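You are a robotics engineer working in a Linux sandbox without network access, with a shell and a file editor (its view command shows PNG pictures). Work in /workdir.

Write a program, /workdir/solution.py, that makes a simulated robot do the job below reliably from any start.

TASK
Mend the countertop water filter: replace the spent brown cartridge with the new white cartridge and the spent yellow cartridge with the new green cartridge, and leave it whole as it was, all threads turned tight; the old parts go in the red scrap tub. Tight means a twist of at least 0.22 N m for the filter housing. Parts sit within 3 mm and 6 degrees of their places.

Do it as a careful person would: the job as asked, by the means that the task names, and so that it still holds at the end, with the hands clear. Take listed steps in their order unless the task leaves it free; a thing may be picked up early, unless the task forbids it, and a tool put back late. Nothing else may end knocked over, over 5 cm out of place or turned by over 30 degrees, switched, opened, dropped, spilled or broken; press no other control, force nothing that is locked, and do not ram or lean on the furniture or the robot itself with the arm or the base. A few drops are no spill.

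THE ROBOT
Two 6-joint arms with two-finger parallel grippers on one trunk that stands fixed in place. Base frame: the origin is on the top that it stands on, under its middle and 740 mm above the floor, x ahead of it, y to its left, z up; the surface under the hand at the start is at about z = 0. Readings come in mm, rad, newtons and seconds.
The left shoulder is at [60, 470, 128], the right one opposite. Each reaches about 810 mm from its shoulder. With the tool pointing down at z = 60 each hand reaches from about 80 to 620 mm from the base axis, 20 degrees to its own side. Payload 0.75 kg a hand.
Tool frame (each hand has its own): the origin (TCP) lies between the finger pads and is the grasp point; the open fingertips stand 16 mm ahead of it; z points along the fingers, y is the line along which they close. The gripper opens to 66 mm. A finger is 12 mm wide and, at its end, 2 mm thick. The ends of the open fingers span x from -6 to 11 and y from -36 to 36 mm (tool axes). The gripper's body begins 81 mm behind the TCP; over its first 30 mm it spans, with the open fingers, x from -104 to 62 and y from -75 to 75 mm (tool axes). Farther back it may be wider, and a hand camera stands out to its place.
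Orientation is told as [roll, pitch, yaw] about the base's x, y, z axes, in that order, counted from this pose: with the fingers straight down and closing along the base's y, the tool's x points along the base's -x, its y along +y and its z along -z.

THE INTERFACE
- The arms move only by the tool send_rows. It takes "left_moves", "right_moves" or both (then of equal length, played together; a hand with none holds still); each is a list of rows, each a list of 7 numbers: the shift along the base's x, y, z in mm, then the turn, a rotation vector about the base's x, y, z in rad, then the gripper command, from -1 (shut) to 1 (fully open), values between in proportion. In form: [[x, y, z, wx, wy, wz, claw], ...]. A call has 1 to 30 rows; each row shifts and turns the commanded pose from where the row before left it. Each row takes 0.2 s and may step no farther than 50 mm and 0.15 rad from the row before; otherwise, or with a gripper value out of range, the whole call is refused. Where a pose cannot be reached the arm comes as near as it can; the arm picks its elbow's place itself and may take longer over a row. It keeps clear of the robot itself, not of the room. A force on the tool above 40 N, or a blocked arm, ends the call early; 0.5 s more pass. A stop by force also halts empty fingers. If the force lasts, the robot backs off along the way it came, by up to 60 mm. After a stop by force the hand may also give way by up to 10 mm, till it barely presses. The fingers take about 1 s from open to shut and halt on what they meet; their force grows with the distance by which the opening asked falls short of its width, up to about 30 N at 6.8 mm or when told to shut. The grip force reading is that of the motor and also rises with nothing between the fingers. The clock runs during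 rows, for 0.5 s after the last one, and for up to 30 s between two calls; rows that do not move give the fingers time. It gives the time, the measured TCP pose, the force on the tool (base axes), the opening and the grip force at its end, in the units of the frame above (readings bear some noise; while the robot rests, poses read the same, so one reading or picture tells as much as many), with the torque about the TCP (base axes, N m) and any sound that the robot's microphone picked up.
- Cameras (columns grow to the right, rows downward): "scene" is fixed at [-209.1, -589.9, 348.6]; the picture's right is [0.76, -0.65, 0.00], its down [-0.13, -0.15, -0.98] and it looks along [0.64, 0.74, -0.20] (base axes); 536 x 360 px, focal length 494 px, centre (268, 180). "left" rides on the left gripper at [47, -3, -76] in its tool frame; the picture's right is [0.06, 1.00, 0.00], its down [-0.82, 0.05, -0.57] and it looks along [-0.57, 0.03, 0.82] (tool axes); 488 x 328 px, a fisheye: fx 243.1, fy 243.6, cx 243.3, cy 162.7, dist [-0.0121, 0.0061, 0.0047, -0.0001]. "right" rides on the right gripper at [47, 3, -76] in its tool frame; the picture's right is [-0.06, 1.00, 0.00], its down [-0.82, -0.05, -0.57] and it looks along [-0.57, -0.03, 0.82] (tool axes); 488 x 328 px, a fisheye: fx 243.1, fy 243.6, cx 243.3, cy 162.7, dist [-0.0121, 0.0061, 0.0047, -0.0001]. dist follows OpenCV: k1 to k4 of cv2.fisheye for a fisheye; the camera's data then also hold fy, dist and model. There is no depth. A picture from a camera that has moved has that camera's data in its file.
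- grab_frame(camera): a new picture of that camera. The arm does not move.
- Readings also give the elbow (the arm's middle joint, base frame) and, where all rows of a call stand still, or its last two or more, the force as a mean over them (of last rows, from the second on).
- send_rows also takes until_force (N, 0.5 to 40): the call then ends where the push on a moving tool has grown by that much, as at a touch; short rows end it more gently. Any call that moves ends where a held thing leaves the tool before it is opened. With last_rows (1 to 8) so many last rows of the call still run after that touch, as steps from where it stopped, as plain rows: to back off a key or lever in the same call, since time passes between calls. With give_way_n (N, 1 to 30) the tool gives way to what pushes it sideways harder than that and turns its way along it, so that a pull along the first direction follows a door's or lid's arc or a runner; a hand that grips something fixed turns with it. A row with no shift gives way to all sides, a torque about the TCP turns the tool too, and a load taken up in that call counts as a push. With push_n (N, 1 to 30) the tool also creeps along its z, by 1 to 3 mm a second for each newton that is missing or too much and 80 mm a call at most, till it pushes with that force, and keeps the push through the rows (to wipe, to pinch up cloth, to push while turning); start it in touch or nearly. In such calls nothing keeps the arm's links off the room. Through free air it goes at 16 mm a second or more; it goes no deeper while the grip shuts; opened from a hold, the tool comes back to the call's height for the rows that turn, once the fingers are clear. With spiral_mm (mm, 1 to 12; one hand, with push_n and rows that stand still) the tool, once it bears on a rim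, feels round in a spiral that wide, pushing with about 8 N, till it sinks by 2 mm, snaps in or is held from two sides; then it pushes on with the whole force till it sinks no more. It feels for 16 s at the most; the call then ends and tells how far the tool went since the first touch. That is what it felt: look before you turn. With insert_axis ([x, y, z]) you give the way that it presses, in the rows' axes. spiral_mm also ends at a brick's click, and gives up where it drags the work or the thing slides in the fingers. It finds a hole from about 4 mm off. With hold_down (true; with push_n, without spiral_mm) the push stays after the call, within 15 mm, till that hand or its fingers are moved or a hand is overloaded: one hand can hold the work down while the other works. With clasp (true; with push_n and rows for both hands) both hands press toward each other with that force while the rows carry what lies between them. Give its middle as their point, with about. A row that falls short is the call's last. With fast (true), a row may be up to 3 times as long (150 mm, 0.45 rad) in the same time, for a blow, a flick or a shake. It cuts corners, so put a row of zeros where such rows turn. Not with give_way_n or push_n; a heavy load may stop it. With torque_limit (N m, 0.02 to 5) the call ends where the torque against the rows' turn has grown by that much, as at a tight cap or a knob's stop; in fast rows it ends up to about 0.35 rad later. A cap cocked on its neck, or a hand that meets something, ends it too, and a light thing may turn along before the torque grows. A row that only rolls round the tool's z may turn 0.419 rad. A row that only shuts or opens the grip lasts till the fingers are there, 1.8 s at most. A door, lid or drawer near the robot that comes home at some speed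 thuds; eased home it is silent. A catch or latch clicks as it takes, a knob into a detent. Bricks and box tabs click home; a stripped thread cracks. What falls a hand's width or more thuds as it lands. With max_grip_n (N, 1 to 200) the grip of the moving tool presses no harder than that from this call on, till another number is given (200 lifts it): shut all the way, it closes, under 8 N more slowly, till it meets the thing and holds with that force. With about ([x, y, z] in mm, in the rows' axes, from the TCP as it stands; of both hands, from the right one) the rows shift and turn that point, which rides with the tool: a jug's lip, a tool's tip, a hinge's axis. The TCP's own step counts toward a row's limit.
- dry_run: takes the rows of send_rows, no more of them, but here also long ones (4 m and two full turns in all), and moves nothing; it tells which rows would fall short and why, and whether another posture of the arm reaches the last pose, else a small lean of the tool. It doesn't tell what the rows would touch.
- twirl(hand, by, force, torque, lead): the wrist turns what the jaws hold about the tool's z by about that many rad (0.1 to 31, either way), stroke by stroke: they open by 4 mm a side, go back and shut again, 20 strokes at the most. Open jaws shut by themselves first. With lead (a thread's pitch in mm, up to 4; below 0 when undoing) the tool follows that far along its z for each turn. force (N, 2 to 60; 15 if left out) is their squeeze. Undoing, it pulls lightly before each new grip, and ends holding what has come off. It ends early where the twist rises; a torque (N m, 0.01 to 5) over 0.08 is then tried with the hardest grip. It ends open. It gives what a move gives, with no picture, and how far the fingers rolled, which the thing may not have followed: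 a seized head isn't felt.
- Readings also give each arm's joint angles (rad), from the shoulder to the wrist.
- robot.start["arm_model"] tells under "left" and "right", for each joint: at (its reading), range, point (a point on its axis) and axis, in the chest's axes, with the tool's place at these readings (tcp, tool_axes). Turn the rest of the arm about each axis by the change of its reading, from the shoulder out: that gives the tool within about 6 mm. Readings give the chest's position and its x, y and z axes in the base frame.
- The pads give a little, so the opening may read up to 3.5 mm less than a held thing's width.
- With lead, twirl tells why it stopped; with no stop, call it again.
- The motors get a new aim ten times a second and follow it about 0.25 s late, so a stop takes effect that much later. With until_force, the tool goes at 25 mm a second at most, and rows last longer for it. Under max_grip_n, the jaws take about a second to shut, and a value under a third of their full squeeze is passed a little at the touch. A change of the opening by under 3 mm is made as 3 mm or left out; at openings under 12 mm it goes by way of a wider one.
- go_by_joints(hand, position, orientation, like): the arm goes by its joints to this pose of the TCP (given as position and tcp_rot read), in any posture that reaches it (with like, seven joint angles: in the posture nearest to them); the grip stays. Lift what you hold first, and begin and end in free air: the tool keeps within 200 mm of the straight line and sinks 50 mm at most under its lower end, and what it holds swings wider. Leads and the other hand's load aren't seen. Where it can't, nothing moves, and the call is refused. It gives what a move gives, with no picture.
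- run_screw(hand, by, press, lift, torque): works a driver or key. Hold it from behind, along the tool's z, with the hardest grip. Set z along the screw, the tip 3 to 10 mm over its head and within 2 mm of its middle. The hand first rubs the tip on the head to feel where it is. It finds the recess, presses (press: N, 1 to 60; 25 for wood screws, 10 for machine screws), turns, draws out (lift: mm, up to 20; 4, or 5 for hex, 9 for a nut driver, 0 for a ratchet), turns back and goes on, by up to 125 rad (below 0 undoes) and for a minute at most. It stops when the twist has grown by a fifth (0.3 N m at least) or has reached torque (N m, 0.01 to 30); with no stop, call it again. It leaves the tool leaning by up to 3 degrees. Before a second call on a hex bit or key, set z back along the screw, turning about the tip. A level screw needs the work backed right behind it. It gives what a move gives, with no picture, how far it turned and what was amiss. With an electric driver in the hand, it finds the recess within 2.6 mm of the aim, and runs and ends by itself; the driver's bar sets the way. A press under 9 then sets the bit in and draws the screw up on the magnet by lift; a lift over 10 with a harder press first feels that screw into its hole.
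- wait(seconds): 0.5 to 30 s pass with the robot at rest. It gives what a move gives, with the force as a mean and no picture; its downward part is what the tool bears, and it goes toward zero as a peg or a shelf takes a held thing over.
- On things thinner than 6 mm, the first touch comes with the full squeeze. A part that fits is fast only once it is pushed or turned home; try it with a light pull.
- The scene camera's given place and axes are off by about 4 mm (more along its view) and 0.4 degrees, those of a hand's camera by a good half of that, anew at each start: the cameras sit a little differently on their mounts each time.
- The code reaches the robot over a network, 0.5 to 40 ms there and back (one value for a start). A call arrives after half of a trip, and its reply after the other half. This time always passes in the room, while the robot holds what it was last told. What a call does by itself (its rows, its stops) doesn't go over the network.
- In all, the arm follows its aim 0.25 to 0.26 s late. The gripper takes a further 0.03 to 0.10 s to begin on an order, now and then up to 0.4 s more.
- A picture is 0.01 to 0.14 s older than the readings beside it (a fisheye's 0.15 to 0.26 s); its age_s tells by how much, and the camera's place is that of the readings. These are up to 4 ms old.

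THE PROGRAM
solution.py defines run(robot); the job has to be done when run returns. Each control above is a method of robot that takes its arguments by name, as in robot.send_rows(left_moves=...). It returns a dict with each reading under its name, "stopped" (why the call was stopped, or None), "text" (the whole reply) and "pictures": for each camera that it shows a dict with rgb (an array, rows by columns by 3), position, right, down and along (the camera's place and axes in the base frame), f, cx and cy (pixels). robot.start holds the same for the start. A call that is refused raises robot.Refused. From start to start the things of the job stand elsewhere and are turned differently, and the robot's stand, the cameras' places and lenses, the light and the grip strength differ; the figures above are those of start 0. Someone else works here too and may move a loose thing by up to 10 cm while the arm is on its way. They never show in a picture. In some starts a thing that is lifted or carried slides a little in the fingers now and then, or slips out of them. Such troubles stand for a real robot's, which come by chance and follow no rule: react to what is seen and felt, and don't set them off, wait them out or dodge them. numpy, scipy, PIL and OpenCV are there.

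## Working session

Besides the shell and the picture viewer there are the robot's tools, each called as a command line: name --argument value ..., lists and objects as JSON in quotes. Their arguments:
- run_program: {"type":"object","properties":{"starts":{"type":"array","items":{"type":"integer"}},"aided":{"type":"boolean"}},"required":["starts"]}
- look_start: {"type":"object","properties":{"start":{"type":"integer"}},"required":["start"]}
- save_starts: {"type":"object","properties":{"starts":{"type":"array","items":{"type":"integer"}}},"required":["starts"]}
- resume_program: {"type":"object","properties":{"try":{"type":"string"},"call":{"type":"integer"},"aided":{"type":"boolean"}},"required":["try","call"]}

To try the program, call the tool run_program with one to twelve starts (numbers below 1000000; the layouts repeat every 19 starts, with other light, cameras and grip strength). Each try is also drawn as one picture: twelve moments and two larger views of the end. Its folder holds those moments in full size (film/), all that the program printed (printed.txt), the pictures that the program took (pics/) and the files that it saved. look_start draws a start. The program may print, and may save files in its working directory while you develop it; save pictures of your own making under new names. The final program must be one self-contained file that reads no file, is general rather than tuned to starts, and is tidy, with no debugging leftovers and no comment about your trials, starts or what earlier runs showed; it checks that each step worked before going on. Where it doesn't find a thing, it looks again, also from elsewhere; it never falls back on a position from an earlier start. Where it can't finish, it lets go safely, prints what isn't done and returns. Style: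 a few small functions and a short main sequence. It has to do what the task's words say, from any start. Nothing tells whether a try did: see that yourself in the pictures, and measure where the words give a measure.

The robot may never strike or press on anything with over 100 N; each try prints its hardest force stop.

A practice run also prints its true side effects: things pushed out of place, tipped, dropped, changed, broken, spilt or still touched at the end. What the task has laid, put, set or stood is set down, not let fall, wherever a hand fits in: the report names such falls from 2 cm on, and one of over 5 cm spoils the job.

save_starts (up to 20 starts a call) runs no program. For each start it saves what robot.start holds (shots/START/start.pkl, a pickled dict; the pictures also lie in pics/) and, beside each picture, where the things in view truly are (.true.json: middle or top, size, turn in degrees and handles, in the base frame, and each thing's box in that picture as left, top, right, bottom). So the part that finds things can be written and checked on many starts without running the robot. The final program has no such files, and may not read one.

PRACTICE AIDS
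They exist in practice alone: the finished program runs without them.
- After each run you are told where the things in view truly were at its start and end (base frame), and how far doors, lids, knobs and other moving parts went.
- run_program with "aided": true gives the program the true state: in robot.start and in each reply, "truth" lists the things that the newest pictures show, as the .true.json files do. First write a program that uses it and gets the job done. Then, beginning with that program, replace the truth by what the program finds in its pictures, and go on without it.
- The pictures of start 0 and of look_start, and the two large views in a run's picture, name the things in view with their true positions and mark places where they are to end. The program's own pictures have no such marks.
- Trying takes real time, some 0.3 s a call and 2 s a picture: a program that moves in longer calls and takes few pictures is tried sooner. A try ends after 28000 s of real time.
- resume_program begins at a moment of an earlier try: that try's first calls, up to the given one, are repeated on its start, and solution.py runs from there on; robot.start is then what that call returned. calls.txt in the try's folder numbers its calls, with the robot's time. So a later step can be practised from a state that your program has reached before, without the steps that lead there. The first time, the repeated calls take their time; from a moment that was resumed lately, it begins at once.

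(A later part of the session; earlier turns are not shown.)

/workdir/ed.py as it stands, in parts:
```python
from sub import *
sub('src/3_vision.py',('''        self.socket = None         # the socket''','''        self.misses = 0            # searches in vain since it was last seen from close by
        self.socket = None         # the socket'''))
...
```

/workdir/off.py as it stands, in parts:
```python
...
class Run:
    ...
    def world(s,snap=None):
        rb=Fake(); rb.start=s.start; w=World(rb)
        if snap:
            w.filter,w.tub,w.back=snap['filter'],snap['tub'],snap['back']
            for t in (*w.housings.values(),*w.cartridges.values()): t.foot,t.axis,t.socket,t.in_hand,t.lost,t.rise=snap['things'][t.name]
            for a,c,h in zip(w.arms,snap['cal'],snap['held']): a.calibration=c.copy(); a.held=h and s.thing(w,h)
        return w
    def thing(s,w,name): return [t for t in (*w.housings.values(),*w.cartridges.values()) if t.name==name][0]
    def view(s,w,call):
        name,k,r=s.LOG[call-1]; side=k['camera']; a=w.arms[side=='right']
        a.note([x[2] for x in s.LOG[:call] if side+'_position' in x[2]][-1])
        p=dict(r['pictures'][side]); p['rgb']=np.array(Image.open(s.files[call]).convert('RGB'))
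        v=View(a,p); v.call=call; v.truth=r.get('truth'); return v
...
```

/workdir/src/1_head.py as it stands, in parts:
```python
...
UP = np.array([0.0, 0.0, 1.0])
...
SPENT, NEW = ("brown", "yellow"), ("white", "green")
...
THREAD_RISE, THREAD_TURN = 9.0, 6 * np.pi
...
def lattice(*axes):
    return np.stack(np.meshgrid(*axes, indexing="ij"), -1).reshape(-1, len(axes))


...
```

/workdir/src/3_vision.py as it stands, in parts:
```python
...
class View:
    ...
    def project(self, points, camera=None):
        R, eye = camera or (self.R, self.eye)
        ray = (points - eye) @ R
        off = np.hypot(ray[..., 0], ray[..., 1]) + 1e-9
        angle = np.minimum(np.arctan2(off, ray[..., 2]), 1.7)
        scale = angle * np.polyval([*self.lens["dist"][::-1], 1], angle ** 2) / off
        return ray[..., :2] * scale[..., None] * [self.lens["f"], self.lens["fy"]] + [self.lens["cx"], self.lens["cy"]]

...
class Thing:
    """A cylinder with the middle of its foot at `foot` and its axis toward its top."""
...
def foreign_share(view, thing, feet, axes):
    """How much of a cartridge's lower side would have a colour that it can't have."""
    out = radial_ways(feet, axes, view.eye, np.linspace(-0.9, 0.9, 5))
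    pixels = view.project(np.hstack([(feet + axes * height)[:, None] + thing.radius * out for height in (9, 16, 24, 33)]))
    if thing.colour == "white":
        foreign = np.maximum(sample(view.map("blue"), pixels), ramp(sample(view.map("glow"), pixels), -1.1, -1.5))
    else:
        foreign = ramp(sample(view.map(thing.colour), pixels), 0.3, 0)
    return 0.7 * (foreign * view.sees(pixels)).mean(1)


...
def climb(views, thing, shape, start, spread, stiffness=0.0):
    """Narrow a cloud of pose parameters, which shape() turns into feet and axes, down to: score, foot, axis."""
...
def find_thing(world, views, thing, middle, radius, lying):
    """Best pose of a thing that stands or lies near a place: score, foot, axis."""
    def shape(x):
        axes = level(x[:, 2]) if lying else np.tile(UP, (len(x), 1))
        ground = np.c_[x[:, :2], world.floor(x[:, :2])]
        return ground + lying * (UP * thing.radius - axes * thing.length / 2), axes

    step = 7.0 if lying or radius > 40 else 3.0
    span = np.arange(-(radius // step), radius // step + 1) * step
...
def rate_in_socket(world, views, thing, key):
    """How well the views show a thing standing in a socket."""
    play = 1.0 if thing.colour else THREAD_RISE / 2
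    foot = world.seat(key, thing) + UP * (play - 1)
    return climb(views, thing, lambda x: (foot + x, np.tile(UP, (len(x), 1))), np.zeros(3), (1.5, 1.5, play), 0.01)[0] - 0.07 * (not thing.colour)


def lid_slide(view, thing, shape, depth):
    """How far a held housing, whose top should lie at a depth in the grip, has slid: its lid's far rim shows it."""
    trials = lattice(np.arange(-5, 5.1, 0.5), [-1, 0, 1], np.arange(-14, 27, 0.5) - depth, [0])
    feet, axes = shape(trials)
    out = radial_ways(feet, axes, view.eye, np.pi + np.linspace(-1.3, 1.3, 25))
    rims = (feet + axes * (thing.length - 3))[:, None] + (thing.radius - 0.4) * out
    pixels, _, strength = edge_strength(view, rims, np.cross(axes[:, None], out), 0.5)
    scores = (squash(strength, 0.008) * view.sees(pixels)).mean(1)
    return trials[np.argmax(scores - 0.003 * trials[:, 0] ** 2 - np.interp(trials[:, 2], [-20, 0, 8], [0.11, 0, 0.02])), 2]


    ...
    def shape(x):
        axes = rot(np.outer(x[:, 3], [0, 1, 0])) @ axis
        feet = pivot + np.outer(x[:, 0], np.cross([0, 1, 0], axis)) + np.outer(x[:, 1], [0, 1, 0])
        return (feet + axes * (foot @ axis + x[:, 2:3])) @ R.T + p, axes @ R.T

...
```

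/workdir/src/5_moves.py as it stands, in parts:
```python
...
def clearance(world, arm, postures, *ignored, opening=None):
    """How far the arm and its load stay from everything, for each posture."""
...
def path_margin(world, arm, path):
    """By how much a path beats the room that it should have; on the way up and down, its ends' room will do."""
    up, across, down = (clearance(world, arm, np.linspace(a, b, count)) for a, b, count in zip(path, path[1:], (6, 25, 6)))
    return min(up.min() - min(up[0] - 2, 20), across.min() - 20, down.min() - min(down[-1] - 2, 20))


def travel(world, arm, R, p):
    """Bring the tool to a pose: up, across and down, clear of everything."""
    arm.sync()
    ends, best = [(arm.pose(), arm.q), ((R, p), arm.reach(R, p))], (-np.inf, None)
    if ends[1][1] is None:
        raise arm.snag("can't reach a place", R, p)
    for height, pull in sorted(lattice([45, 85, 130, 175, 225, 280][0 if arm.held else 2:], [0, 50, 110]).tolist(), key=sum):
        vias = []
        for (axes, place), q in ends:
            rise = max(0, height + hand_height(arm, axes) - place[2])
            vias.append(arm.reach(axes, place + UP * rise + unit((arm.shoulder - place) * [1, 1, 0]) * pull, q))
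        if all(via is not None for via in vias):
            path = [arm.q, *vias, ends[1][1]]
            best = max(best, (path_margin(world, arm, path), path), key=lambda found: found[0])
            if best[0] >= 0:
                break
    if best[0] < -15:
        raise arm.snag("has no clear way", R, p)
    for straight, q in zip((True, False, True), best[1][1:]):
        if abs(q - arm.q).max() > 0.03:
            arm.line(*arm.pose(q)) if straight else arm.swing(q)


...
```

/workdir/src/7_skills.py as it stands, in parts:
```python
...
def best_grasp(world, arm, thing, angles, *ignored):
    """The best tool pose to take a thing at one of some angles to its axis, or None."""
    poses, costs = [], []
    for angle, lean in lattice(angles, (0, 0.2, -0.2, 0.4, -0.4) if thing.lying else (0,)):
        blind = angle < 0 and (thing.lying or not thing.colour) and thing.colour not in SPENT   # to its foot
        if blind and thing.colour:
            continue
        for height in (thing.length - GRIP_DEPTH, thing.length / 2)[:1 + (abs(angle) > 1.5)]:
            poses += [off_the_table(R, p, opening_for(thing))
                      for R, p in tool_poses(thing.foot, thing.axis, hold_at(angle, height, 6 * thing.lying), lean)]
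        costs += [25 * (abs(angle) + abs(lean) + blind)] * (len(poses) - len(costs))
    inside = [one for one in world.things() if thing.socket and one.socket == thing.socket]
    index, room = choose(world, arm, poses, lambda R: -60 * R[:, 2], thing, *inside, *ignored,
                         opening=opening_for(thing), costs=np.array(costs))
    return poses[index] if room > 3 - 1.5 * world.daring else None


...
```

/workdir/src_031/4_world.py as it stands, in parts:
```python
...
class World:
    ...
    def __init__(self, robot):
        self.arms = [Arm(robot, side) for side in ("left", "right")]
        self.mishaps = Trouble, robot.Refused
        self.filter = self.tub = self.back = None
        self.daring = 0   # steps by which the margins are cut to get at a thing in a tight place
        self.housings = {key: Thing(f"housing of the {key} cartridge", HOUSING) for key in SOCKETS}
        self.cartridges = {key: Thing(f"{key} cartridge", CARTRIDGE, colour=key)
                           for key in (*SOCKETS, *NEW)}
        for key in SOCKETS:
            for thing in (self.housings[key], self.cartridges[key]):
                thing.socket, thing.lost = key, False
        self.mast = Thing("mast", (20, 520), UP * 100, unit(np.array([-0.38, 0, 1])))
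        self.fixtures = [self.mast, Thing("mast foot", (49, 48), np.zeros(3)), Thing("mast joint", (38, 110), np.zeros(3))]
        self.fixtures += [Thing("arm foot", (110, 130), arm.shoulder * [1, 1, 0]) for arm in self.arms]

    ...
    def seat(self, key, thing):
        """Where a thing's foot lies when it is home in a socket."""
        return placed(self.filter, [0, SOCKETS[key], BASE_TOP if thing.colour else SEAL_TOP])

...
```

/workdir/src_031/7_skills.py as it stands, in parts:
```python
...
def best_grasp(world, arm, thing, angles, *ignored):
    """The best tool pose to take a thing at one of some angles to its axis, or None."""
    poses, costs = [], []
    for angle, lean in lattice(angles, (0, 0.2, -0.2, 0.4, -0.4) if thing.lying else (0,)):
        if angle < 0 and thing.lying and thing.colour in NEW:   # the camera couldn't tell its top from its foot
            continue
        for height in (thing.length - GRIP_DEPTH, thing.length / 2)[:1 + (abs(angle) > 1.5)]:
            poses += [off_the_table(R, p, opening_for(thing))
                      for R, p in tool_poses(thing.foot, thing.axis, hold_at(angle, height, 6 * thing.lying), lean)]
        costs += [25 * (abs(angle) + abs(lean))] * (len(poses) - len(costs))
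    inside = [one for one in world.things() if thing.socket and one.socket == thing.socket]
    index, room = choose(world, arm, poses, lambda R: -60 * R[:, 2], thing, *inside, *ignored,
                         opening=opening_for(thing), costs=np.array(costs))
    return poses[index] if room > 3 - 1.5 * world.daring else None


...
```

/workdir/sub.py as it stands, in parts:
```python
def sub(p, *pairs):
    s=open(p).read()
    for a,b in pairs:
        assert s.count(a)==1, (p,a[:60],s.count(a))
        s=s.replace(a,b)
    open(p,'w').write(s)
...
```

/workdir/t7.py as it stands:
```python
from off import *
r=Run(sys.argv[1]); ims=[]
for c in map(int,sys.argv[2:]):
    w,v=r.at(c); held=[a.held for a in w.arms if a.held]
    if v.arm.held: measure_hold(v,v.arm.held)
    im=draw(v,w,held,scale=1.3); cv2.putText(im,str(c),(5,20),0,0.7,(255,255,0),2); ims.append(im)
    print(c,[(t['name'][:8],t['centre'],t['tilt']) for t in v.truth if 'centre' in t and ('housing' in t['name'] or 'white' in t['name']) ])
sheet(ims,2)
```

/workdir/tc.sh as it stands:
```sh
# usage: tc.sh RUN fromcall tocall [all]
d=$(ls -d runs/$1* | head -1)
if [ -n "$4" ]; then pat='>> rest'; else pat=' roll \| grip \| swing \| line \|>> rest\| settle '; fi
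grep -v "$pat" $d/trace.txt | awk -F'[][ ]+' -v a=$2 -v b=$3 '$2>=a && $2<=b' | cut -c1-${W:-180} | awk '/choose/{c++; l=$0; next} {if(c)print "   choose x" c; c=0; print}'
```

```bash
cd /workdir && cat > /tmp/ed3.py <<'EOF'
from sub import *
sub('src/3_vision.py',
("""    pixels = view.project(np.hstack([(feet + axes * height)[:, None] + thing.radius * out for height in (9, 16, 24, 33)]))
""", """    arcs = [(feet + axes * height)[:, None] + thing.radius * out for height in (9, 16, 24, 33)]
    pixels = view.project(np.hstack(arcs))
"""),
("""    play = 1.0 if thing.colour else THREAD_RISE / 2
    foot = world.seat(key, thing) + UP * (play - 1)
    return climb(views, thing, lambda x: (foot + x, np.tile(UP, (len(x), 1))), np.zeros(3), (1.5, 1.5, play), 0.01)[0] - 0.07 * (not thing.colour)
""", """    def shape(x):
        return world.seat(key, thing) + UP * (play - 1) + x, np.tile(UP, (len(x), 1))

    play, likeness_of_neck = (1.0, 0.0) if thing.colour else (THREAD_RISE / 2, 0.07)
    return climb(views, thing, shape, np.zeros(3), (1.5, 1.5, play), 0.01)[0] - likeness_of_neck
"""),
("""    return trials[np.argmax(scores - 0.003 * trials[:, 0] ** 2 - np.interp(trials[:, 2], [-20, 0, 8], [0.11, 0, 0.02])), 2]
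""", """    doubts = 0.003 * trials[:, 0] ** 2 + np.interp(trials[:, 2], [-20, 0, 8], [0.11, 0, 0.02])
    return trials[np.argmax(scores - doubts), 2]
"""))
sub('src/4_world.py',
("""        self.fixtures = [self.mast, Thing("mast foot", (49, 48), np.zeros(3)), Thing("mast joint", (38, 110), np.zeros(3))]
""", """        self.fixtures = [self.mast] + [Thing("mast foot", size, np.zeros(3)) for size in ((49, 48), (38, 110))]
"""))
sub('src/5_moves.py',
("""    up, across, down = (clearance(world, arm, np.linspace(a, b, count)) for a, b, count in zip(path, path[1:], (6, 25, 6)))
""", """    up, across, down = (clearance(world, arm, np.linspace(*leg)) for leg in zip(path, path[1:], (6, 25, 6)))
"""),
("""    for height, pull in sorted(lattice([45, 85, 130, 175, 225, 280][0 if arm.held else 2:], [0, 50, 110]).tolist(), key=sum):
""", """    heights = [45, 85, 130, 175, 225, 280][0 if arm.held else 2:]
    for height, pull in sorted(itertools.product(heights, (0, 50, 110)), key=sum):
"""))
sub('src/7_skills.py',
("""        blind = angle < 0 and (thing.lying or not thing.colour) and thing.colour not in SPENT   # to its foot
        if blind and thing.colour:
            continue
""", """        if angle < 0 and thing.lying and thing.colour in NEW:   # the camera couldn't tell its top from its foot
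            continue
        blind = angle < 0 and not thing.colour   # a housing's white ring would be out of the picture
"""))
EOF
python3 /tmp/ed3.py && sh build.sh && cat sm.py | head -30
```

```text
1634 core.py
import sys,glob,re
for d in sorted(sum((glob.glob(f'runs/{p}*') for p in sys.argv[1:]),[])):
    try: L=open(d+'/trace.txt').read().split('\n')
    except FileNotFoundError: print(d,'no trace'); continue
    def vals(pat): return [float(m.group(1)) for l in L for m in [re.search(pat,l)] if m]
    see=vals(r' see .* (\d\.\d\d) \w+ 20 '); hold=vals(r' hold .*cartridge (\d\.\d\d) \['); fit=vals(r'align 1 .* fit \d+/(\S+)'); n=vals(r'align 1 .* fit (\d+)/')
    sock=vals(r'in_socket .* (\S+)$'); sd=vals(r'screw_down ([\d.]+)'); mg=vals(r' margin (\S+)')
    tq=[l.split()[-2] for l,nx in zip(L,L[1:]) if ' tighten ' in l and '>> let_go' in nx]
    print(d[5:], 'see %.2f hold %.2f fit %.2f/%d sock %s'%(min(see,default=9),min(hold,default=9),min(fit,default=9),min(n,default=0),sock[:6]),'turn',sd,'tq',tq,'margin',mg)
    for l in L:
        if ('PRINT' in l and 'mended' not in l) or 'Traceback' in l or ('   !' in l and 'torque grew' not in l): print('    ',l[:170])
```

run_program --starts '[100,101,102,103,104,105,106,107,108,109]' --aided false

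```text
start 100: the program ran to its end; ended at 696 s after 414 calls; force stops 0; side effects: none; picture: runs/034_start100/film.png
truly, at the start (base frame, mm): red seal middle [300.0, 15.0, 40.0], turned -90.0 degrees; white cartridge middle [161.0, -61.0, 48.0], turned -161.0 degrees; red seal middle [300.0, -70.0, 40.0], turned -90.0 degrees; black cartridge middle [300.0, -70.0, 86.0], turned -90.0 degrees; red seal middle [300.0, -155.0, 40.0], turned -90.0 degrees; green cartridge middle [197.0, -158.0, 48.0], turned -63.0 degrees; filter housing middle [300.0, 15.0, 98.0], turned -90.0 degrees; filter housing middle [300.0, -70.0, 98.0], turned -90.0 degrees; filter housing middle [300.0, -155.0, 98.0], turned -90.0 degrees; filter spout middle [300.0, -265.0, 125.0], turned -90.0 degrees; spent brown cartridge middle [300.0, 15.0, 86.0], turned -90.0 degrees; spent yellow cartridge middle [300.0, -155.0, 86.0], turned -90.0 degrees; red scrap tub top [252.0, 234.0, 4.0], turned -91.0 degrees; red scrap tub middle [252.0, 234.0, 20.0], turned -91.0 degrees; filter base middle [300.0, -91.0, 30.0], turned -90.0 degrees; leaflet middle [576.0, 137.0, 133.0], turned -88.0 degrees
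truly, at the end (base frame, mm): red seal middle [300.0, 14.0, 40.0], turned -90.0 degrees; white cartridge middle [300.0, 14.0, 86.0], turned 124.0 degrees; red seal middle [300.0, -71.0, 40.0], turned -90.0 degrees; black cartridge middle [300.0, -71.0, 86.0], turned -90.0 degrees; red seal middle [300.0, -156.0, 40.0], turned -90.0 degrees; green cartridge middle [299.0, -155.0, 86.0], turned -18.0 degrees; filter housing middle [300.0, 14.0, 98.0], turned 28.0 degrees; filter housing middle [300.0, -71.0, 98.0], turned -90.0 degrees; filter housing middle [300.0, -156.0, 98.0], turned -85.0 degrees; filter spout middle [299.0, -265.0, 125.0], turned -90.0 degrees; spent brown cartridge middle [274.0, 231.0, 20.0], turned 6.0 degrees; spent yellow cartridge middle [233.0, 227.0, 20.0], turned 1.0 degrees; red scrap tub top [252.0, 234.0, 4.0], turned -91.0 degrees; red scrap tub middle [252.0, 234.0, 20.0], turned -91.0 degrees; seal board middle [440.0, -240.0, 13.0], turned -90.0 degrees; filter base middle [300.0, -92.0, 30.0], turned -90.0 degrees
The filter is mended.
calls 414 time 696.4 cpu 54

start 101: the program ran to its end; ended at 706 s after 436 calls; force stops 0; side effects: none; picture: runs/034_start101/film.png
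truly, at the start (base frame, mm): red seal middle [250.0, 115.0, 40.0], turned -90.0 degrees; white cartridge middle [32.0, 309.0, 48.0], turned 117.0 degrees; red seal middle [250.0, 30.0, 40.0], turned -90.0 degrees; black cartridge middle [250.0, 30.0, 86.0], turned -90.0 degrees; red seal middle [250.0, -55.0, 40.0], turned -90.0 degrees; green cartridge middle [122.0, 221.0, 48.0], turned 103.0 degrees; filter housing middle [250.0, 115.0, 98.0], turned -90.0 degrees; filter housing middle [250.0, 30.0, 98.0], turned -90.0 degrees; filter housing middle [250.0, -55.0, 98.0], turned -90.0 degrees; filter spout middle [250.0, -165.0, 125.0], turned -90.0 degrees; spent brown cartridge middle [250.0, 115.0, 86.0], turned -90.0 degrees; spent yellow cartridge middle [250.0, -55.0, 86.0], turned -90.0 degrees; red scrap tub top [318.0, 311.0, 4.0], turned -72.0 degrees; seal board middle [390.0, -140.0, 13.0], turned -90.0 degrees; filter base middle [250.0, 9.0, 30.0], turned -90.0 degrees; red scrap tub middle [318.0, 311.0, 20.0], turned -72.0 degrees
truly, at the end (base frame, mm): red seal middle [249.0, 114.0, 40.0], turned -90.0 degrees; white cartridge middle [250.0, 113.0, 86.0], turned 56.0 degrees; red seal middle [249.0, 29.0, 40.0], turned -90.0 degrees; black cartridge middle [249.0, 29.0, 86.0], turned -90.0 degrees; red seal middle [249.0, -56.0, 40.0], turned -90.0 degrees; green cartridge middle [249.0, -56.0, 86.0], turned 4.0 degrees; filter housing middle [249.0, 114.0, 98.0], turned 20.0 degrees; filter housing middle [249.0, 29.0, 98.0], turned -90.0 degrees; filter housing middle [249.0, -56.0, 98.0], turned -106.0 degrees; filter spout middle [249.0, -166.0, 125.0], turned -90.0 degrees; spent brown cartridge middle [350.0, 320.0, 21.0],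 turned -161.0 degrees; spent yellow cartridge middle [306.0, 308.0, 21.0], turned 20.0 degrees; red scrap tub middle [318.0, 311.0, 20.0], turned -72.0 degrees; seal board middle [390.0, -140.0, 13.0], turned -90.0 degrees
The filter is mended.
calls 436 time 706.1 cpu 40

start 102: the program ran to its end; ended at 741 s after 445 calls; force stops 0; side effects: none; picture: runs/034_start102/film.png
truly, at the start (base frame, mm): red seal middle [200.0, 15.0, 40.0], turned -90.0 degrees; white cartridge middle [189.0, 258.0, 48.0], turned 174.0 degrees; red seal middle [200.0, -70.0, 40.0], turned -90.0 degrees; black cartridge middle [200.0, -70.0, 86.0], turned -90.0 degrees; red seal middle [200.0, -155.0, 40.0], turned -90.0 degrees; green cartridge middle [94.0, 132.0, 48.0], turned 170.0 degrees; filter housing middle [200.0, 15.0, 98.0], turned -90.0 degrees; filter housing middle [200.0, -70.0, 98.0], turned -90.0 degrees; filter housing middle [200.0, -155.0, 98.0], turned -90.0 degrees; filter spout middle [200.0, -265.0, 125.0], turned -90.0 degrees; spent brown cartridge middle [200.0, 15.0, 86.0], turned -90.0 degrees; spent yellow cartridge middle [200.0, -155.0, 86.0], turned -90.0 degrees; red scrap tub top [303.0, 225.0, 4.0], turned -89.0 degrees; leaflet middle [504.0, 39.0, 133.0], turned -90.0 degrees; red scrap tub middle [303.0, 225.0, 20.0], turned -89.0 degrees; filter base middle [200.0, -91.0, 30.0], turned -90.0 degrees
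truly, at the end (base frame, mm): red seal middle [200.0, 15.0, 40.0], turned -90.0 degrees; white cartridge middle [200.0, 14.0, 86.0], turned 174.0 degrees; red seal middle [200.0, -70.0, 40.0], turned -90.0 degrees; black cartridge middle [200.0, -70.0, 86.0], turned -90.0 degrees; red seal middle [200.0, -155.0, 40.0], turned -90.0 degrees; green cartridge middle [200.0, -155.0, 86.0], turned 143.0 degrees; filter housing middle [200.0, 15.0, 98.0], turned 26.0 degrees; filter housing middle [200.0, -70.0, 98.0], turned -90.0 degrees; filter housing middle [200.0, -155.0, 98.0], turned -40.0 degrees; filter spout middle [200.0, -265.0, 125.0], turned -90.0 degrees; spent brown cartridge middle [284.0, 228.0, 21.0], turned -3.0 degrees; spent yellow cartridge middle [322.0, 220.0, 20.0], turned -178.0 degrees; red scrap tub top [303.0, 225.0, 4.0], turned -89.0 degrees; red scrap tub middle [303.0, 225.0, 20.0], turned -89.0 degrees; seal board middle [340.0, -240.0, 13.0], turned -90.0 degrees; filter base middle [200.0, -91.0, 30.0], turned -90.0 degrees
The filter is mended.
calls 445 time 741.5 cpu 43

start 103: the program ran to its end; ended at 785 s after 468 calls; force stops 0; side effects: none; picture: runs/034_start103/film.png
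truly, at the start (base frame, mm): red seal middle [250.0, 115.0, 40.0], turned -90.0 degrees; white cartridge middle [56.0, 112.0, 48.0], turned -65.0 degrees; red seal middle [250.0, 30.0, 40.0], turned -90.0 degrees; black cartridge middle [250.0, 30.0, 86.0], turned -90.0 degrees; red seal middle [250.0, -55.0, 40.0], turned -90.0 degrees; green cartridge middle [130.0, 305.0, 48.0], turned -124.0 degrees; filter housing middle [250.0, 115.0, 98.0], turned -90.0 degrees; filter housing middle [250.0, 30.0, 98.0], turned -90.0 degrees; filter housing middle [250.0, -55.0, 98.0], turned -90.0 degrees; filter spout middle [250.0, -164.0, 125.0], turned -90.0 degrees; spent brown cartridge middle [250.0, 115.0, 86.0], turned -90.0 degrees; spent yellow cartridge middle [250.0, -55.0, 86.0], turned -90.0 degrees; red scrap tub top [281.0, 319.0, 4.0], turned -75.0 degrees; leaflet middle [489.0, 240.0, 133.0], turned -90.0 degrees; filter base middle [250.0, 9.0, 30.0], turned -90.0 degrees; red scrap tub middle [281.0, 319.0, 20.0], turned -75.0 degrees
truly, at the end (base frame, mm): red seal middle [250.0, 114.0, 40.0], turned -90.0 degrees; white cartridge middle [250.0, 115.0, 86.0], turned -95.0 degrees; red seal middle [250.0, 29.0, 40.0], turned -90.0 degrees; black cartridge middle [250.0, 29.0, 86.0], turned -90.0 degrees; red seal middle [249.0, -56.0, 40.0], turned -90.0 degrees; green cartridge middle [249.0, -56.0, 86.0], turned 86.0 degrees; filter housing middle [250.0, 114.0, 98.0], turned 26.0 degrees; filter housing middle [250.0, 29.0, 98.0], turned -90.0 degrees; filter housing middle [249.0, -56.0, 98.0], turned -104.0 degrees; filter spout middle [249.0, -165.0, 125.0], turned -90.0 degrees; spent brown cartridge middle [264.0, 309.0, 21.0],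 turned -161.0 degrees; spent yellow cartridge middle [299.0, 328.0, 21.0], turned 14.0 degrees; red scrap tub middle [281.0, 319.0, 20.0], turned -75.0 degrees; leaflet middle [489.0, 240.0, 133.0], turned -90.0 degrees; seal board middle [390.0, -140.0, 13.0], turned -90.0 degrees
Mishap: the brown cartridge isn't where it was
The filter is mended.
calls 468 time 784.9 cpu 48

start 104: the program ran to its end; ended at 715 s after 434 calls; force stops 0; side effects: none; picture: runs/034_start104/film.png
truly, at the start (base frame, mm): red seal middle [300.0, 15.0, 40.0], turned -90.0 degrees; white cartridge middle [117.0, 273.0, 48.0], turned -3.0 degrees; red seal middle [300.0, -70.0, 40.0], turned -90.0 degrees; black cartridge middle [300.0, -70.0, 86.0], turned -90.0 degrees; red seal middle [300.0, -155.0, 40.0], turned -90.0 degrees; green cartridge middle [207.0, 203.0, 48.0], turned 79.0 degrees; filter housing middle [300.0, 15.0, 98.0], turned -90.0 degrees; filter housing middle [300.0, -70.0, 98.0], turned -90.0 degrees; filter housing middle [300.0, -155.0, 98.0], turned -90.0 degrees; filter spout middle [300.0, -265.0, 125.0], turned -90.0 degrees; spent brown cartridge middle [300.0, 15.0, 86.0], turned -90.0 degrees; spent yellow cartridge middle [300.0, -155.0, 86.0], turned -90.0 degrees; red scrap tub top [343.0, 214.0, 4.0], turned -97.0 degrees; filter base middle [300.0, -91.0, 30.0], turned -90.0 degrees; red scrap tub middle [343.0, 214.0, 20.0], turned -97.0 degrees; seal board middle [440.0, -240.0, 13.0], turned -90.0 degrees
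truly, at the end (base frame, mm): red seal middle [300.0, 15.0, 40.0], turned -90.0 degrees; white cartridge middle [300.0, 15.0, 86.0], turned -19.0 degrees; red seal middle [300.0, -70.0, 40.0], turned -90.0 degrees; black cartridge middle [300.0, -70.0, 86.0], turned -90.0 degrees; red seal middle [300.0, -155.0, 40.0], turned -90.0 degrees; green cartridge middle [300.0, -155.0, 86.0], turned 94.0 degrees; filter housing middle [300.0, 15.0, 98.0], turned 26.0 degrees; filter housing middle [300.0, -70.0, 98.0], turned -90.0 degrees; filter housing middle [300.0, -155.0, 98.0], turned -76.0 degrees; filter spout middle [300.0, -265.0, 125.0], turned -90.0 degrees; spent brown cartridge middle [322.0, 223.0, 21.0], turned -10.0 degrees; spent yellow cartridge middle [361.0, 203.0, 20.0], turned 171.0 degrees; red scrap tub middle [343.0, 214.0, 20.0], turned -97.0 degrees; seal board middle [440.0, -240.0, 13.0], turned -90.0 degrees; filter base middle [300.0, -91.0, 30.0], turned -90.0 degrees
The filter is mended.
calls 434 time 715.1 cpu 39

start 105: the program ran to its end; ended at 699 s after 418 calls; force stops 0; side effects: none; picture: runs/034_start105/film.png
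truly, at the start (base frame, mm): red seal middle [300.0, 15.0, 40.0], turned -90.0 degrees; white cartridge middle [79.0, 61.0, 48.0], turned 50.0 degrees; red seal middle [300.0, -70.0, 40.0], turned -90.0 degrees; black cartridge middle [300.0, -70.0, 86.0], turned -90.0 degrees; red seal middle [300.0, -155.0, 40.0], turned -90.0 degrees; green cartridge middle [136.0, 136.0, 48.0], turned -40.0 degrees; filter housing middle [300.0, 15.0, 98.0], turned -90.0 degrees; filter housing middle [300.0, -70.0, 98.0], turned -90.0 degrees; filter housing middle [300.0, -155.0, 98.0], turned -90.0 degrees; filter spout middle [300.0, -265.0, 125.0], turned -90.0 degrees; spent brown cartridge middle [300.0, 15.0, 86.0], turned -90.0 degrees; spent yellow cartridge middle [300.0, -155.0, 86.0], turned -90.0 degrees; red scrap tub top [307.0, 211.0, 4.0], turned -85.0 degrees; filter base middle [300.0, -91.0, 30.0], turned -90.0 degrees; leaflet middle [549.0, 154.0, 133.0], turned -90.0 degrees; red scrap tub middle [307.0, 211.0, 20.0], turned -85.0 degrees
truly, at the end (base frame, mm): red seal middle [299.0, 16.0, 40.0], turned -90.0 degrees; white cartridge middle [300.0, 16.0, 86.0], turned 21.0 degrees; red seal middle [300.0, -69.0, 40.0], turned -90.0 degrees; black cartridge middle [300.0, -69.0, 86.0], turned -90.0 degrees; red seal middle [300.0, -154.0, 40.0], turned -90.0 degrees; green cartridge middle [300.0, -154.0, 86.0], turned -40.0 degrees; filter housing middle [299.0, 16.0, 98.0], turned 99.0 degrees; filter housing middle [300.0, -69.0, 98.0], turned -90.0 degrees; filter housing middle [300.0, -154.0, 98.0], turned -86.0 degrees; filter spout middle [300.0, -264.0, 125.0], turned -90.0 degrees; spent brown cartridge middle [323.0, 216.0, 21.0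], turned 5.0 degrees; spent yellow cartridge middle [284.0, 211.0, 21.0], turned 8.0 degrees; red scrap tub top [307.0, 211.0, 4.0], turned -85.0 degrees; red scrap tub middle [307.0, 211.0, 20.0], turned -85.0 degrees; seal board middle [440.0, -240.0, 13.0], turned -90.0 degrees; filter base middle [300.0, -90.0, 30.0], turned -90.0 degrees
The filter is mended.
calls 418 time 699.3 cpu 39

start 106: the program ran to its end; ended at 733 s after 431 calls; force stops 0; side effects: none; picture: runs/034_start106/film.png
truly, at the start (base frame, mm): red seal middle [300.0, 15.0, 40.0], turned -90.0 degrees; white cartridge middle [55.0, 131.0, 48.0], turned 120.0 degrees; red seal middle [300.0, -70.0, 40.0], turned -90.0 degrees; black cartridge middle [300.0, -70.0, 86.0], turned -90.0 degrees; red seal middle [300.0, -155.0, 40.0], turned -90.0 degrees; green cartridge middle [202.0, 193.0, 48.0], turned 34.0 degrees; filter housing middle [300.0, 15.0, 98.0], turned -90.0 degrees; filter housing middle [300.0, -70.0, 98.0], turned -90.0 degrees; filter housing middle [300.0, -155.0, 98.0], turned -90.0 degrees; filter spout middle [300.0, -265.0, 125.0], turned -90.0 degrees; spent brown cartridge middle [300.0, 15.0, 86.0], turned -90.0 degrees; spent yellow cartridge middle [300.0, -155.0, 86.0], turned -90.0 degrees; red scrap tub top [328.0, 207.0, 4.0], turned -84.0 degrees; filter base middle [300.0, -91.0, 30.0], turned -90.0 degrees; red scrap tub middle [328.0, 207.0, 20.0], turned -84.0 degrees; seal board middle [440.0, -240.0, 13.0], turned -90.0 degrees
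truly, at the end (base frame, mm): red seal middle [297.0, 15.0, 40.0], turned -90.0 degrees; white cartridge middle [297.0, 15.0, 86.0], turned 135.0 degrees; red seal middle [298.0, -70.0, 40.0], turned -90.0 degrees; black cartridge middle [298.0, -70.0, 86.0], turned -90.0 degrees; red seal middle [298.0, -155.0, 40.0], turned -90.0 degrees; green cartridge middle [298.0, -154.0, 86.0], turned 48.0 degrees; filter housing middle [297.0, 15.0, 98.0], turned -35.0 degrees; filter housing middle [298.0, -70.0, 98.0], turned -89.0 degrees; filter housing middle [298.0, -155.0, 98.0], turned -89.0 degrees; filter spout middle [299.0, -264.0, 125.0], turned -90.0 degrees; spent brown cartridge middle [363.0, 211.0, 20.0], turned 177.0 degrees; spent yellow cartridge middle [306.0, 204.0, 20.0], turned 3.0 degrees; red scrap tub middle [328.0, 206.0, 20.0], turned -84.0 degrees; seal board middle [440.0, -240.0, 13.0], turned -90.0 degrees; filter base middle [298.0, -91.0, 30.0], turned -90.0 degrees; leaflet middle [562.0, 175.0, 133.0], turned -81.0 degrees
The filter is mended.
calls 431 time 732.5 cpu 52

start 107: the program ran to its end; ended at 762 s after 451 calls; force stops 0; side effects: none; picture: runs/034_start107/film.png
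truly, at the start (base frame, mm): red seal middle [200.0, 15.0, 40.0], turned -90.0 degrees; white cartridge middle [67.0, 223.0, 48.0], turned -97.0 degrees; red seal middle [200.0, -70.0, 40.0], turned -90.0 degrees; black cartridge middle [200.0, -70.0, 86.0], turned -90.0 degrees; red seal middle [200.0, -155.0, 40.0], turned -90.0 degrees; green cartridge middle [78.0, 43.0, 48.0], turned 63.0 degrees; filter housing middle [200.0, 15.0, 98.0], turned -90.0 degrees; filter housing middle [200.0, -70.0, 98.0], turned -90.0 degrees; filter housing middle [200.0, -155.0, 98.0], turned -90.0 degrees; filter spout middle [200.0, -265.0, 125.0], turned -90.0 degrees; spent brown cartridge middle [200.0, 15.0, 86.0], turned -90.0 degrees; spent yellow cartridge middle [200.0, -155.0, 86.0], turned -90.0 degrees; red scrap tub top [195.0, 235.0, 4.0], turned -75.0 degrees; seal board middle [340.0, -240.0, 13.0], turned -90.0 degrees; leaflet middle [495.0, 2.0, 133.0], turned -90.0 degrees; filter base middle [200.0, -91.0, 30.0], turned -90.0 degrees
truly, at the end (base frame, mm): red seal middle [199.0, 15.0, 40.0], turned -90.0 degrees; white cartridge middle [199.0, 15.0, 86.0], turned -112.0 degrees; red seal middle [199.0, -70.0, 40.0], turned -90.0 degrees; black cartridge middle [199.0, -70.0, 86.0], turned -90.0 degrees; red seal middle [200.0, -155.0, 40.0], turned -90.0 degrees; green cartridge middle [200.0, -154.0, 86.0], turned 63.0 degrees; filter housing middle [199.0, 15.0, 98.0], turned 36.0 degrees; filter housing middle [199.0, -70.0, 98.0], turned -90.0 degrees; filter housing middle [200.0, -155.0, 98.0], turned -107.0 degrees; filter spout middle [200.0, -264.0, 125.0], turned -90.0 degrees; spent brown cartridge middle [181.0, 230.0, 20.0],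 turned -165.0 degrees; spent yellow cartridge middle [222.0, 241.0, 21.0], turned -165.0 degrees; red scrap tub top [195.0, 235.0, 4.0], turned -75.0 degrees; red scrap tub middle [195.0, 235.0, 20.0], turned -75.0 degrees; seal board middle [340.0, -240.0, 13.0], turned -90.0 degrees; filter base middle [199.0, -91.0, 30.0], turned -90.0 degrees
Mishap: the filter isn't where it was
The filter is mended.
calls 451 time 762.2 cpu 46

start 108: the program ran to its end; ended at 752 s after 448 calls; force stops 0; side effects: none; picture: runs/034_start108/film.png
truly, at the start (base frame, mm): red seal middle [200.0, 15.0, 40.0], turned -90.0 degrees; white cartridge middle [47.0, -85.0, 48.0], turned -126.0 degrees; red seal middle [200.0, -70.0, 40.0], turned -90.0 degrees; black cartridge middle [200.0, -70.0, 86.0], turned -90.0 degrees; red seal middle [200.0, -155.0, 40.0], turned -90.0 degrees; green cartridge middle [97.0, 135.0, 48.0], turned -121.0 degrees; filter housing middle [200.0, 15.0, 98.0], turned -90.0 degrees; filter housing middle [200.0, -70.0, 98.0], turned -90.0 degrees; filter housing middle [200.0, -155.0, 98.0], turned -90.0 degrees; filter spout middle [200.0, -265.0, 125.0], turned -90.0 degrees; spent brown cartridge middle [200.0, 15.0, 86.0], turned -90.0 degrees; spent yellow cartridge middle [200.0, -155.0, 86.0], turned -90.0 degrees; red scrap tub top [280.0, 198.0, 4.0], turned -101.0 degrees; leaflet middle [517.0, 63.0, 133.0], turned -90.0 degrees; seal board middle [340.0, -240.0, 13.0], turned -90.0 degrees; red scrap tub middle [280.0, 198.0, 20.0], turned -101.0 degrees
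truly, at the end (base frame, mm): red seal middle [200.0, 14.0, 40.0], turned -90.0 degrees; white cartridge middle [199.0, 13.0, 86.0], turned -156.0 degrees; red seal middle [199.0, -71.0, 40.0], turned -90.0 degrees; black cartridge middle [199.0, -71.0, 86.0], turned -90.0 degrees; red seal middle [199.0, -156.0, 40.0], turned -90.0 degrees; green cartridge middle [199.0, -155.0, 86.0], turned -134.0 degrees; filter housing middle [200.0, 14.0, 98.0], turned 36.0 degrees; filter housing middle [199.0, -71.0, 98.0], turned -90.0 degrees; filter housing middle [199.0, -156.0, 98.0], turned -159.0 degrees; filter spout middle [199.0, -266.0, 125.0], turned -90.0 degrees; spent brown cartridge middle [250.0, 210.0, 21.0], turned -13.0 degrees; spent yellow cartridge middle [306.0, 188.0, 21.0], turned 166.0 degrees; red scrap tub top [280.0, 198.0, 4.0], turned -101.0 degrees; seal board middle [340.0, -240.0, 13.0], turned -90.0 degrees; red scrap tub middle [280.0, 198.0, 20.0], turned -101.0 degrees; filter base middle [199.0, -92.0, 30.0], turned -90.0 degrees
The filter is mended.
calls 448 time 751.7 cpu 54

start 109: the program ran to its end; ended at 696 s after 413 calls; force stops 0; side effects: none; picture: runs/034_start109/film.png
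truly, at the start (base frame, mm): red seal middle [300.0, 15.0, 40.0], turned -90.0 degrees; white cartridge middle [143.0, 331.0, 48.0], turned 129.0 degrees; red seal middle [300.0, -70.0, 40.0], turned -90.0 degrees; black cartridge middle [300.0, -70.0, 86.0], turned -90.0 degrees; red seal middle [300.0, -155.0, 40.0], turned -90.0 degrees; green cartridge middle [142.0, -101.0, 48.0], turned 103.0 degrees; filter housing middle [300.0, 15.0, 98.0], turned -90.0 degrees; filter housing middle [300.0, -70.0, 98.0], turned -90.0 degrees; filter housing middle [300.0, -155.0, 98.0], turned -90.0 degrees; filter spout middle [300.0, -264.0, 125.0], turned -90.0 degrees; spent brown cartridge middle [300.0, 15.0, 86.0], turned -90.0 degrees; spent yellow cartridge middle [300.0, -155.0, 86.0], turned -90.0 degrees; red scrap tub top [370.0, 204.0, 4.0], turned -108.0 degrees; filter base middle [300.0, -91.0, 30.0], turned -90.0 degrees; red scrap tub middle [370.0, 204.0, 20.0], turned -108.0 degrees; leaflet middle [607.0, 58.0, 133.0], turned -91.0 degrees
truly, at the end (base frame, mm): red seal middle [300.0, 15.0, 40.0], turned -90.0 degrees; white cartridge middle [300.0, 15.0, 86.0], turned 160.0 degrees; red seal middle [300.0, -70.0, 40.0], turned -90.0 degrees; black cartridge middle [300.0, -70.0, 86.0], turned -90.0 degrees; red seal middle [300.0, -155.0, 40.0], turned -90.0 degrees; green cartridge middle [300.0, -155.0, 86.0], turned 179.0 degrees; filter housing middle [300.0, 15.0, 98.0], turned -6.0 degrees; filter housing middle [300.0, -70.0, 98.0], turned -90.0 degrees; filter housing middle [300.0, -155.0, 98.0], turned -85.0 degrees; filter spout middle [300.0, -264.0, 125.0], turned -90.0 degrees; spent brown cartridge middle [330.0, 212.0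, 20.0], turned -20.0 degrees; spent yellow cartridge middle [386.0, 190.0, 20.0], turned -19.0 degrees; red scrap tub top [370.0, 204.0, 4.0], turned -108.0 degrees; red scrap tub middle [370.0, 204.0, 20.0], turned -108.0 degrees; seal board middle [440.0, -240.0, 13.0], turned -90.0 degrees; filter base middle [300.0, -91.0, 30.0], turned -90.0 degrees
The filter is mended.
calls 413 time 696.4 cpu 40
```

```bash
cd /workdir; python3 sm.py 034 | cut -c1-220
```

```text
034_start100 see 0.65 hold 0.67 fit 0.85/75 sock [0.75, 0.82] turn [18.06, 18.03] tq ['1.08', '0.85'] margin []
034_start101 see 0.58 hold 0.64 fit 0.82/36 sock [0.72, 0.81] turn [18.01, 18.06] tq ['0.73', '0.71'] margin []
034_start102 see 0.63 hold 0.68 fit 0.84/73 sock [0.71, 0.81] turn [18.06, 18.01] tq ['1.01', '0.72'] margin []
034_start103 see 0.25 hold 0.66 fit 0.82/72 sock [0.07, 0.6, 0.83] turn [18.11, 18.06] tq ['1.03', '0.92'] margin []
     [136 t=223] PRINT Mishap: the brown cartridge isn't where it was
034_start104 see 0.64 hold 0.66 fit 0.88/38 sock [0.72, 0.81] turn [18.05, 18.02] tq ['0.7', '0.62'] margin []
034_start105 see 0.63 hold 0.63 fit 0.81/32 sock [0.77, 0.82] turn [18.05, 18.01] tq ['1.09', '0.64'] margin []
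034_start106 see 0.65 hold 0.67 fit 0.83/39 sock [0.77, 0.81] turn [18.04, 18.05] tq ['1.11', '0.83'] margin []
034_start107 see 0.63 hold 0.63 fit 0.64/53 sock [0.72, 0.81] turn [18.13, 17.92, 0.03] tq ['0.73', '0.71', '0.76'] margin [-2.0]
     [432 t=721] PRINT Mishap: the filter isn't where it was
034_start108 see 0.64 hold 0.65 fit 0.85/77 sock [0.74, 0.81] turn [18.06, 18.05] tq ['0.63', '0.71'] margin []
034_start109 see 0.54 hold 0.64 fit 0.88/71 sock [0.72, 0.8] turn [18.08, 18.08] tq ['0.81', '0.92'] margin []
```

View /workdir/runs/034_start103/film.png

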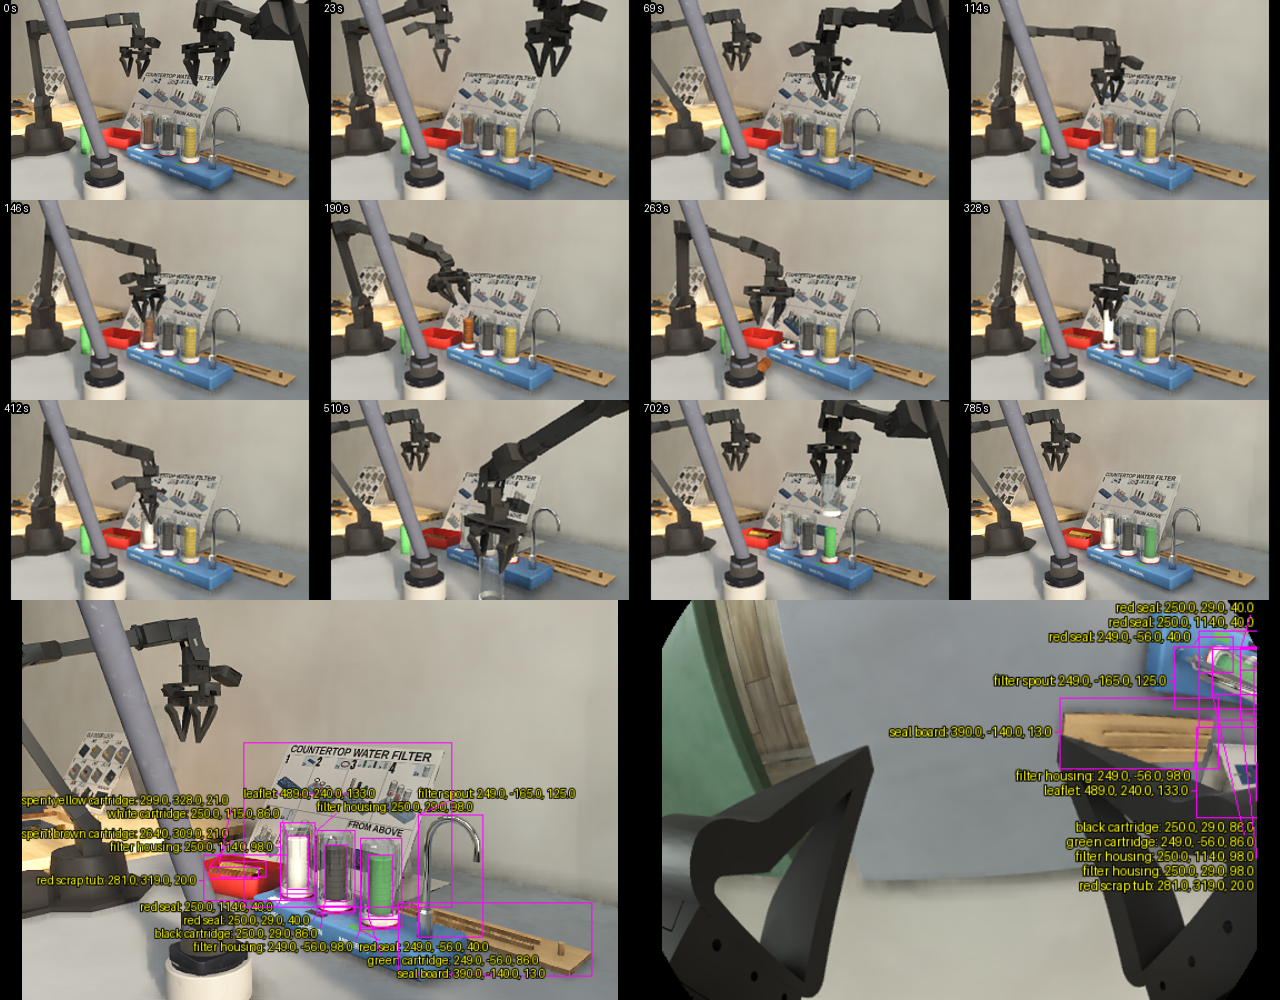

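```bash
cd /workdir && W=215 sh tc.sh 034_start103 112 165 all | grep -v "choose x\| roll " | sed 's/  */ /g' | head -48; ls runs/034_start103/pics | awk -F_ '$1>=120 && $1<=140' | tr '\n' ' '
```

```text
[112 t=190] swing l 1 p [243.7 149. 190.6] tip z 190.6 F [0.0, -0.4, 3.8] T [0.13, -0.03, -0.23] j6 2.15 gap 53.1 
[113 t=191] line l 1 p [243.4 148.6 165.6] tip z 165.6 miss [-0.6 -0.8 -0.1] 0.4 F [-0.6, -0.8, 3.8] T [0.14, 0.16, 0.01] j6 2.08 gap 53.1 
[115 t=192] align 1 True filter [243.2 27.6] -0.4 fit 129/0.94
[116 t=193] line l 1 p [245.5 137.3 147.8] tip z 147.8 miss [ 1.8 1.6 -0.5] 0.2 F [0.4, 2.0, 3.2] T [-0.05, 0.05, 0.08] j6 2.06 gap 53.1 
[117 t=194] settle l 1 p [243.3 136.2 147.6] tip z 147.6 miss [-0.4 0.6 -0.7] 0.7 F [0.2, 2.8, 2.1] T [0.07, -0.16, -0.01] j6 2.06 gap 53.1 
[118 t=196] line l 1 p [243. 112.5 116.9] tip z 116.9 miss [-0.7 -0.1 -1.1] 0.5 F [-4.4, 6.8, 0.8] T [0.05, 0.15, -0.05] j6 2.02 gap 53.1 
[118 t=196] settle l 0 p [243. 112.5 116.9] tip z 116.9 miss [-0.7 -0.1 -1.1] 0.5 F [-4.4, 6.8, 0.8] T [0.05, 0.15, -0.05] j6 2.02 gap 53.1 
[119 t=197] grip l 1 p [243.1 112.7 116.8] tip z 116.8 F [-3.5, 4.9, 0.1] T [-0.03, 0.09, 0.1] j6 2.02 gap 29.3 
[120 t=199] line l 1 p [241.8 112.8 154.1] tip z 75.3 miss [-1.2 1. -2.7] 0.6 F [1.0, -0.4, -5.7] T [-0.08, -0.09, 0.02] j6 2.16 gap 29.6 
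[122 t=200] hold brown cartridge 0.88 [-25.6 0.3 74.3] 19.9 gap 29.6 
[122 t=200] >> park left
[123 t=206] line l 1 p [219.1 155.5 168.4] tip z 93.7 miss [ 0.6 -2.8 4.1] 1.0 F [3.0, -7.3, -0.5] T [-0.07, 0.01, 0.16] j6 2.14 gap 29.6 
[124 t=209] swing l 1 p [123.3 147.1 162.4] tip z 83.9 F [-2.5, 7.4, -3.0] T [-0.07, 0.05, 0.15] j6 1.90 gap 29.6 
[125 t=211] line l 1 p [131.2 95.9 118.2] tip z 39.7 miss [-0.7 -0.7 -0.3] 0.6 F [-3.0, 7.0, -1.4] T [0.18, 0.01, 0.04] j6 1.88 gap 29.6 
[127 t=212] hold brown cartridge 0.89 [-26.1 0.5 73.8] 20.2 gap 29.6 
[128 t=214] line l 1 p [131.2 96.1 84.3] tip z 6.0 miss [-0. -0.4 1. ] 0.2 F [1.7, -1.2, 3.4] T [0.09, 0.18, 0.02] j6 1.81 gap 29.6 
[131 t=218] lower l 3 p [129.3 94. 78.5] tip z 0.2 F [-0.5, 1.2, 12.5] T [0.49, 0.07, 0.03] j6 1.79 gap 29.3 0.2173288833791247
[131 t=218] >> let_go left
[133 t=220] grip l 1 p [129.3 94. 78.5] tip z 78.5 F [1.3, 0.8, 0.2] T [-0.05, 0.01, 0.05] j6 1.79 gap 53.4 
[134 t=222] line l 1 p [144.3 109.4 135.2] tip z 135.2 miss [-0.5 -0.6 -1.2] 0.2 F [-0.2, -0.4, -4.2] T [-0.1, -0.01, 0.1] j6 1.81 gap 53.4 
[136 t=223] see brown cartridge 0.25 standing 20 [128.7 91.5 0. ]
[136 t=223] PRINT Mishap: the brown cartridge isn't where it was
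[136 t=223] >> recover 
[136 t=223] >> let_go left
[138 t=225] grip l 1 p [144.8 109.3 135.1] tip z 135.1 F [0.1, 0.8, -2.1] T [-0.13, -0.05, -0.01] j6 1.82 gap 66.1 
[139 t=227] line l 1 p [160.5 124.9 193.2] tip z 193.2 miss [ 0.6 -0.5 0.1] 0.2 F [0.3, -1.6, -4.2] T [-0.02, -0.15, 0.05] j6 1.83 gap 66.1 
[139 t=227] >> search brown cartridge
[140 t=230] swing l 1 p [120.3 133.3 249.8] tip z 249.8 F [-1.3, 8.1, -5.2] T [-0.14, 0.07, 0.14] j6 1.42 gap 66.1 
[158 t=244] see brown cartridge 0.30 standing 170 [129.2 97.5 0. ]
[158 t=244] in_socket brown cartridge brown 0.07
[158 t=244] see brown cartridge 0.76 lying 170 [60.3 59. 16.5]
[158 t=244] upside_down brown cartridge False
[158 t=244] find_loose brown cartridge 6 170 True None 
[158 t=244] >> discard brown cartridge
[158 t=244] >> pick left brown cartridge
[159 t=249] grip l 1 p [119.9 131.7 250.7] tip z 250.7 F [-0.3, 1.6, -0.5] T [0.04, 0.11, 0.05] j6 -2.61 gap 44.9 
[162 t=263] swing l 3 p [146. 105.2 146.2] tip z 146.2 F [0.3, -1.0, 3.6] T [0.09, -0.05, -0.19] j6 1.65 gap 44.9 
[163 t=265] line l 1 p [146.5 107.1 81.3] tip z 81.3 miss [1. 0.6 1.2] 0.1 F [0.0, -1.2, 3.7] T [0.14, 0.01, 0.04] j6 1.58 gap 44.9 
[165 t=266] see brown cartridge 0.79 lying 20 [63. 59.1 16.5]
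[165 t=266] track brown cartridge 
121_left.json 121_left.png 130_left.json 130_left.png 137_left.json 137_left.png 
```

```bash
cd /workdir && sed -i "s/for t in v.truth if/for t in v.truth or [] if/" t7.py && python3 t7.py 034_start103 115 122 127 136 2>&1 | cut -c1-200; grep -h "hold \(brown\|yellow\) cart" runs/034*/trace.txt | awk '{print $6,$(NF-2)}' | tr '\n' ';'; W=215 sh tc.sh 034_start103 108 112 all | sed 's/  */ /g'
```

```text
115 []
122 []
127 []
136 []
0.78 -37.1;0.67 -37.0;0.82 0.5;0.82 0.7;0.85 43.3;0.83 43.6;0.72 -35.9;0.65 -35.9;0.68 -36.4;0.73 -36.3;0.78 -36.7;0.68 -37.1;0.82 0.4;0.82 0.5;0.80 -54.4;0.75 -54.8;0.88 19.9;0.89 20.2;0.87 -74.1;0.82 -74.1;0.86 42.7;0.82 42.9;0.77 -37.9;0.67 -37.8;0.77 -53.8;0.82 -53.7;0.77 -36.2;0.63 -35.9;0.79 -54.3;0.82 -54.1;0.81 -36.9;0.67 -37.4;0.78 -56.0;0.78 -56.0;0.82 -54.0;0.78 -54.5;0.73 0.5;0.76 0.8;0.84 -54.5;0.80 -54.7;0.73 -36.5;0.72 -40.5;0.81 -0.1;0.84 -0.0;0.78 36.8;0.86 45.3;0.80 37.6;0.76 43.9;0.85 -0.3;0.85 -0.3;0.85 43.2;0.86 43.2;[109 t=181] see housing of the brown cartridge 0.58 standing 20 [ 92.8 204.5 0. ]
[109 t=181] see housing of the brown cartridge 0.58 standing 120 [ 92.8 204.5 0. ]
[109 t=181] track housing of the brown cartridge 
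[109 t=181] >> discard brown cartridge
 choose x7
[109 t=181] >> pick left brown cartridge
 choose x1
[110 t=183] grip l 1 p [ 91.5 205.2 155.5] tip z 155.5 F [1.7, -1.2, -3.0] T [-0.02, 0.05, -0.07] j6 1.76 gap 53.1 
[111 t=185] line l 1 p [ 90.7 204.8 190.6] tip z 190.6 miss [-0.7 -0.5 0.4] 0.3 F [-0.6, 0.3, -4.9] T [-0.09, -0.07, 0.04] j6 1.76 gap 53.1 
[112 t=190] swing l 1 p [243.7 149. 190.6] tip z 190.6 F [0.0, -0.4, 3.8] T [0.13, -0.03, -0.23] j6 2.15 gap 53.1 
```

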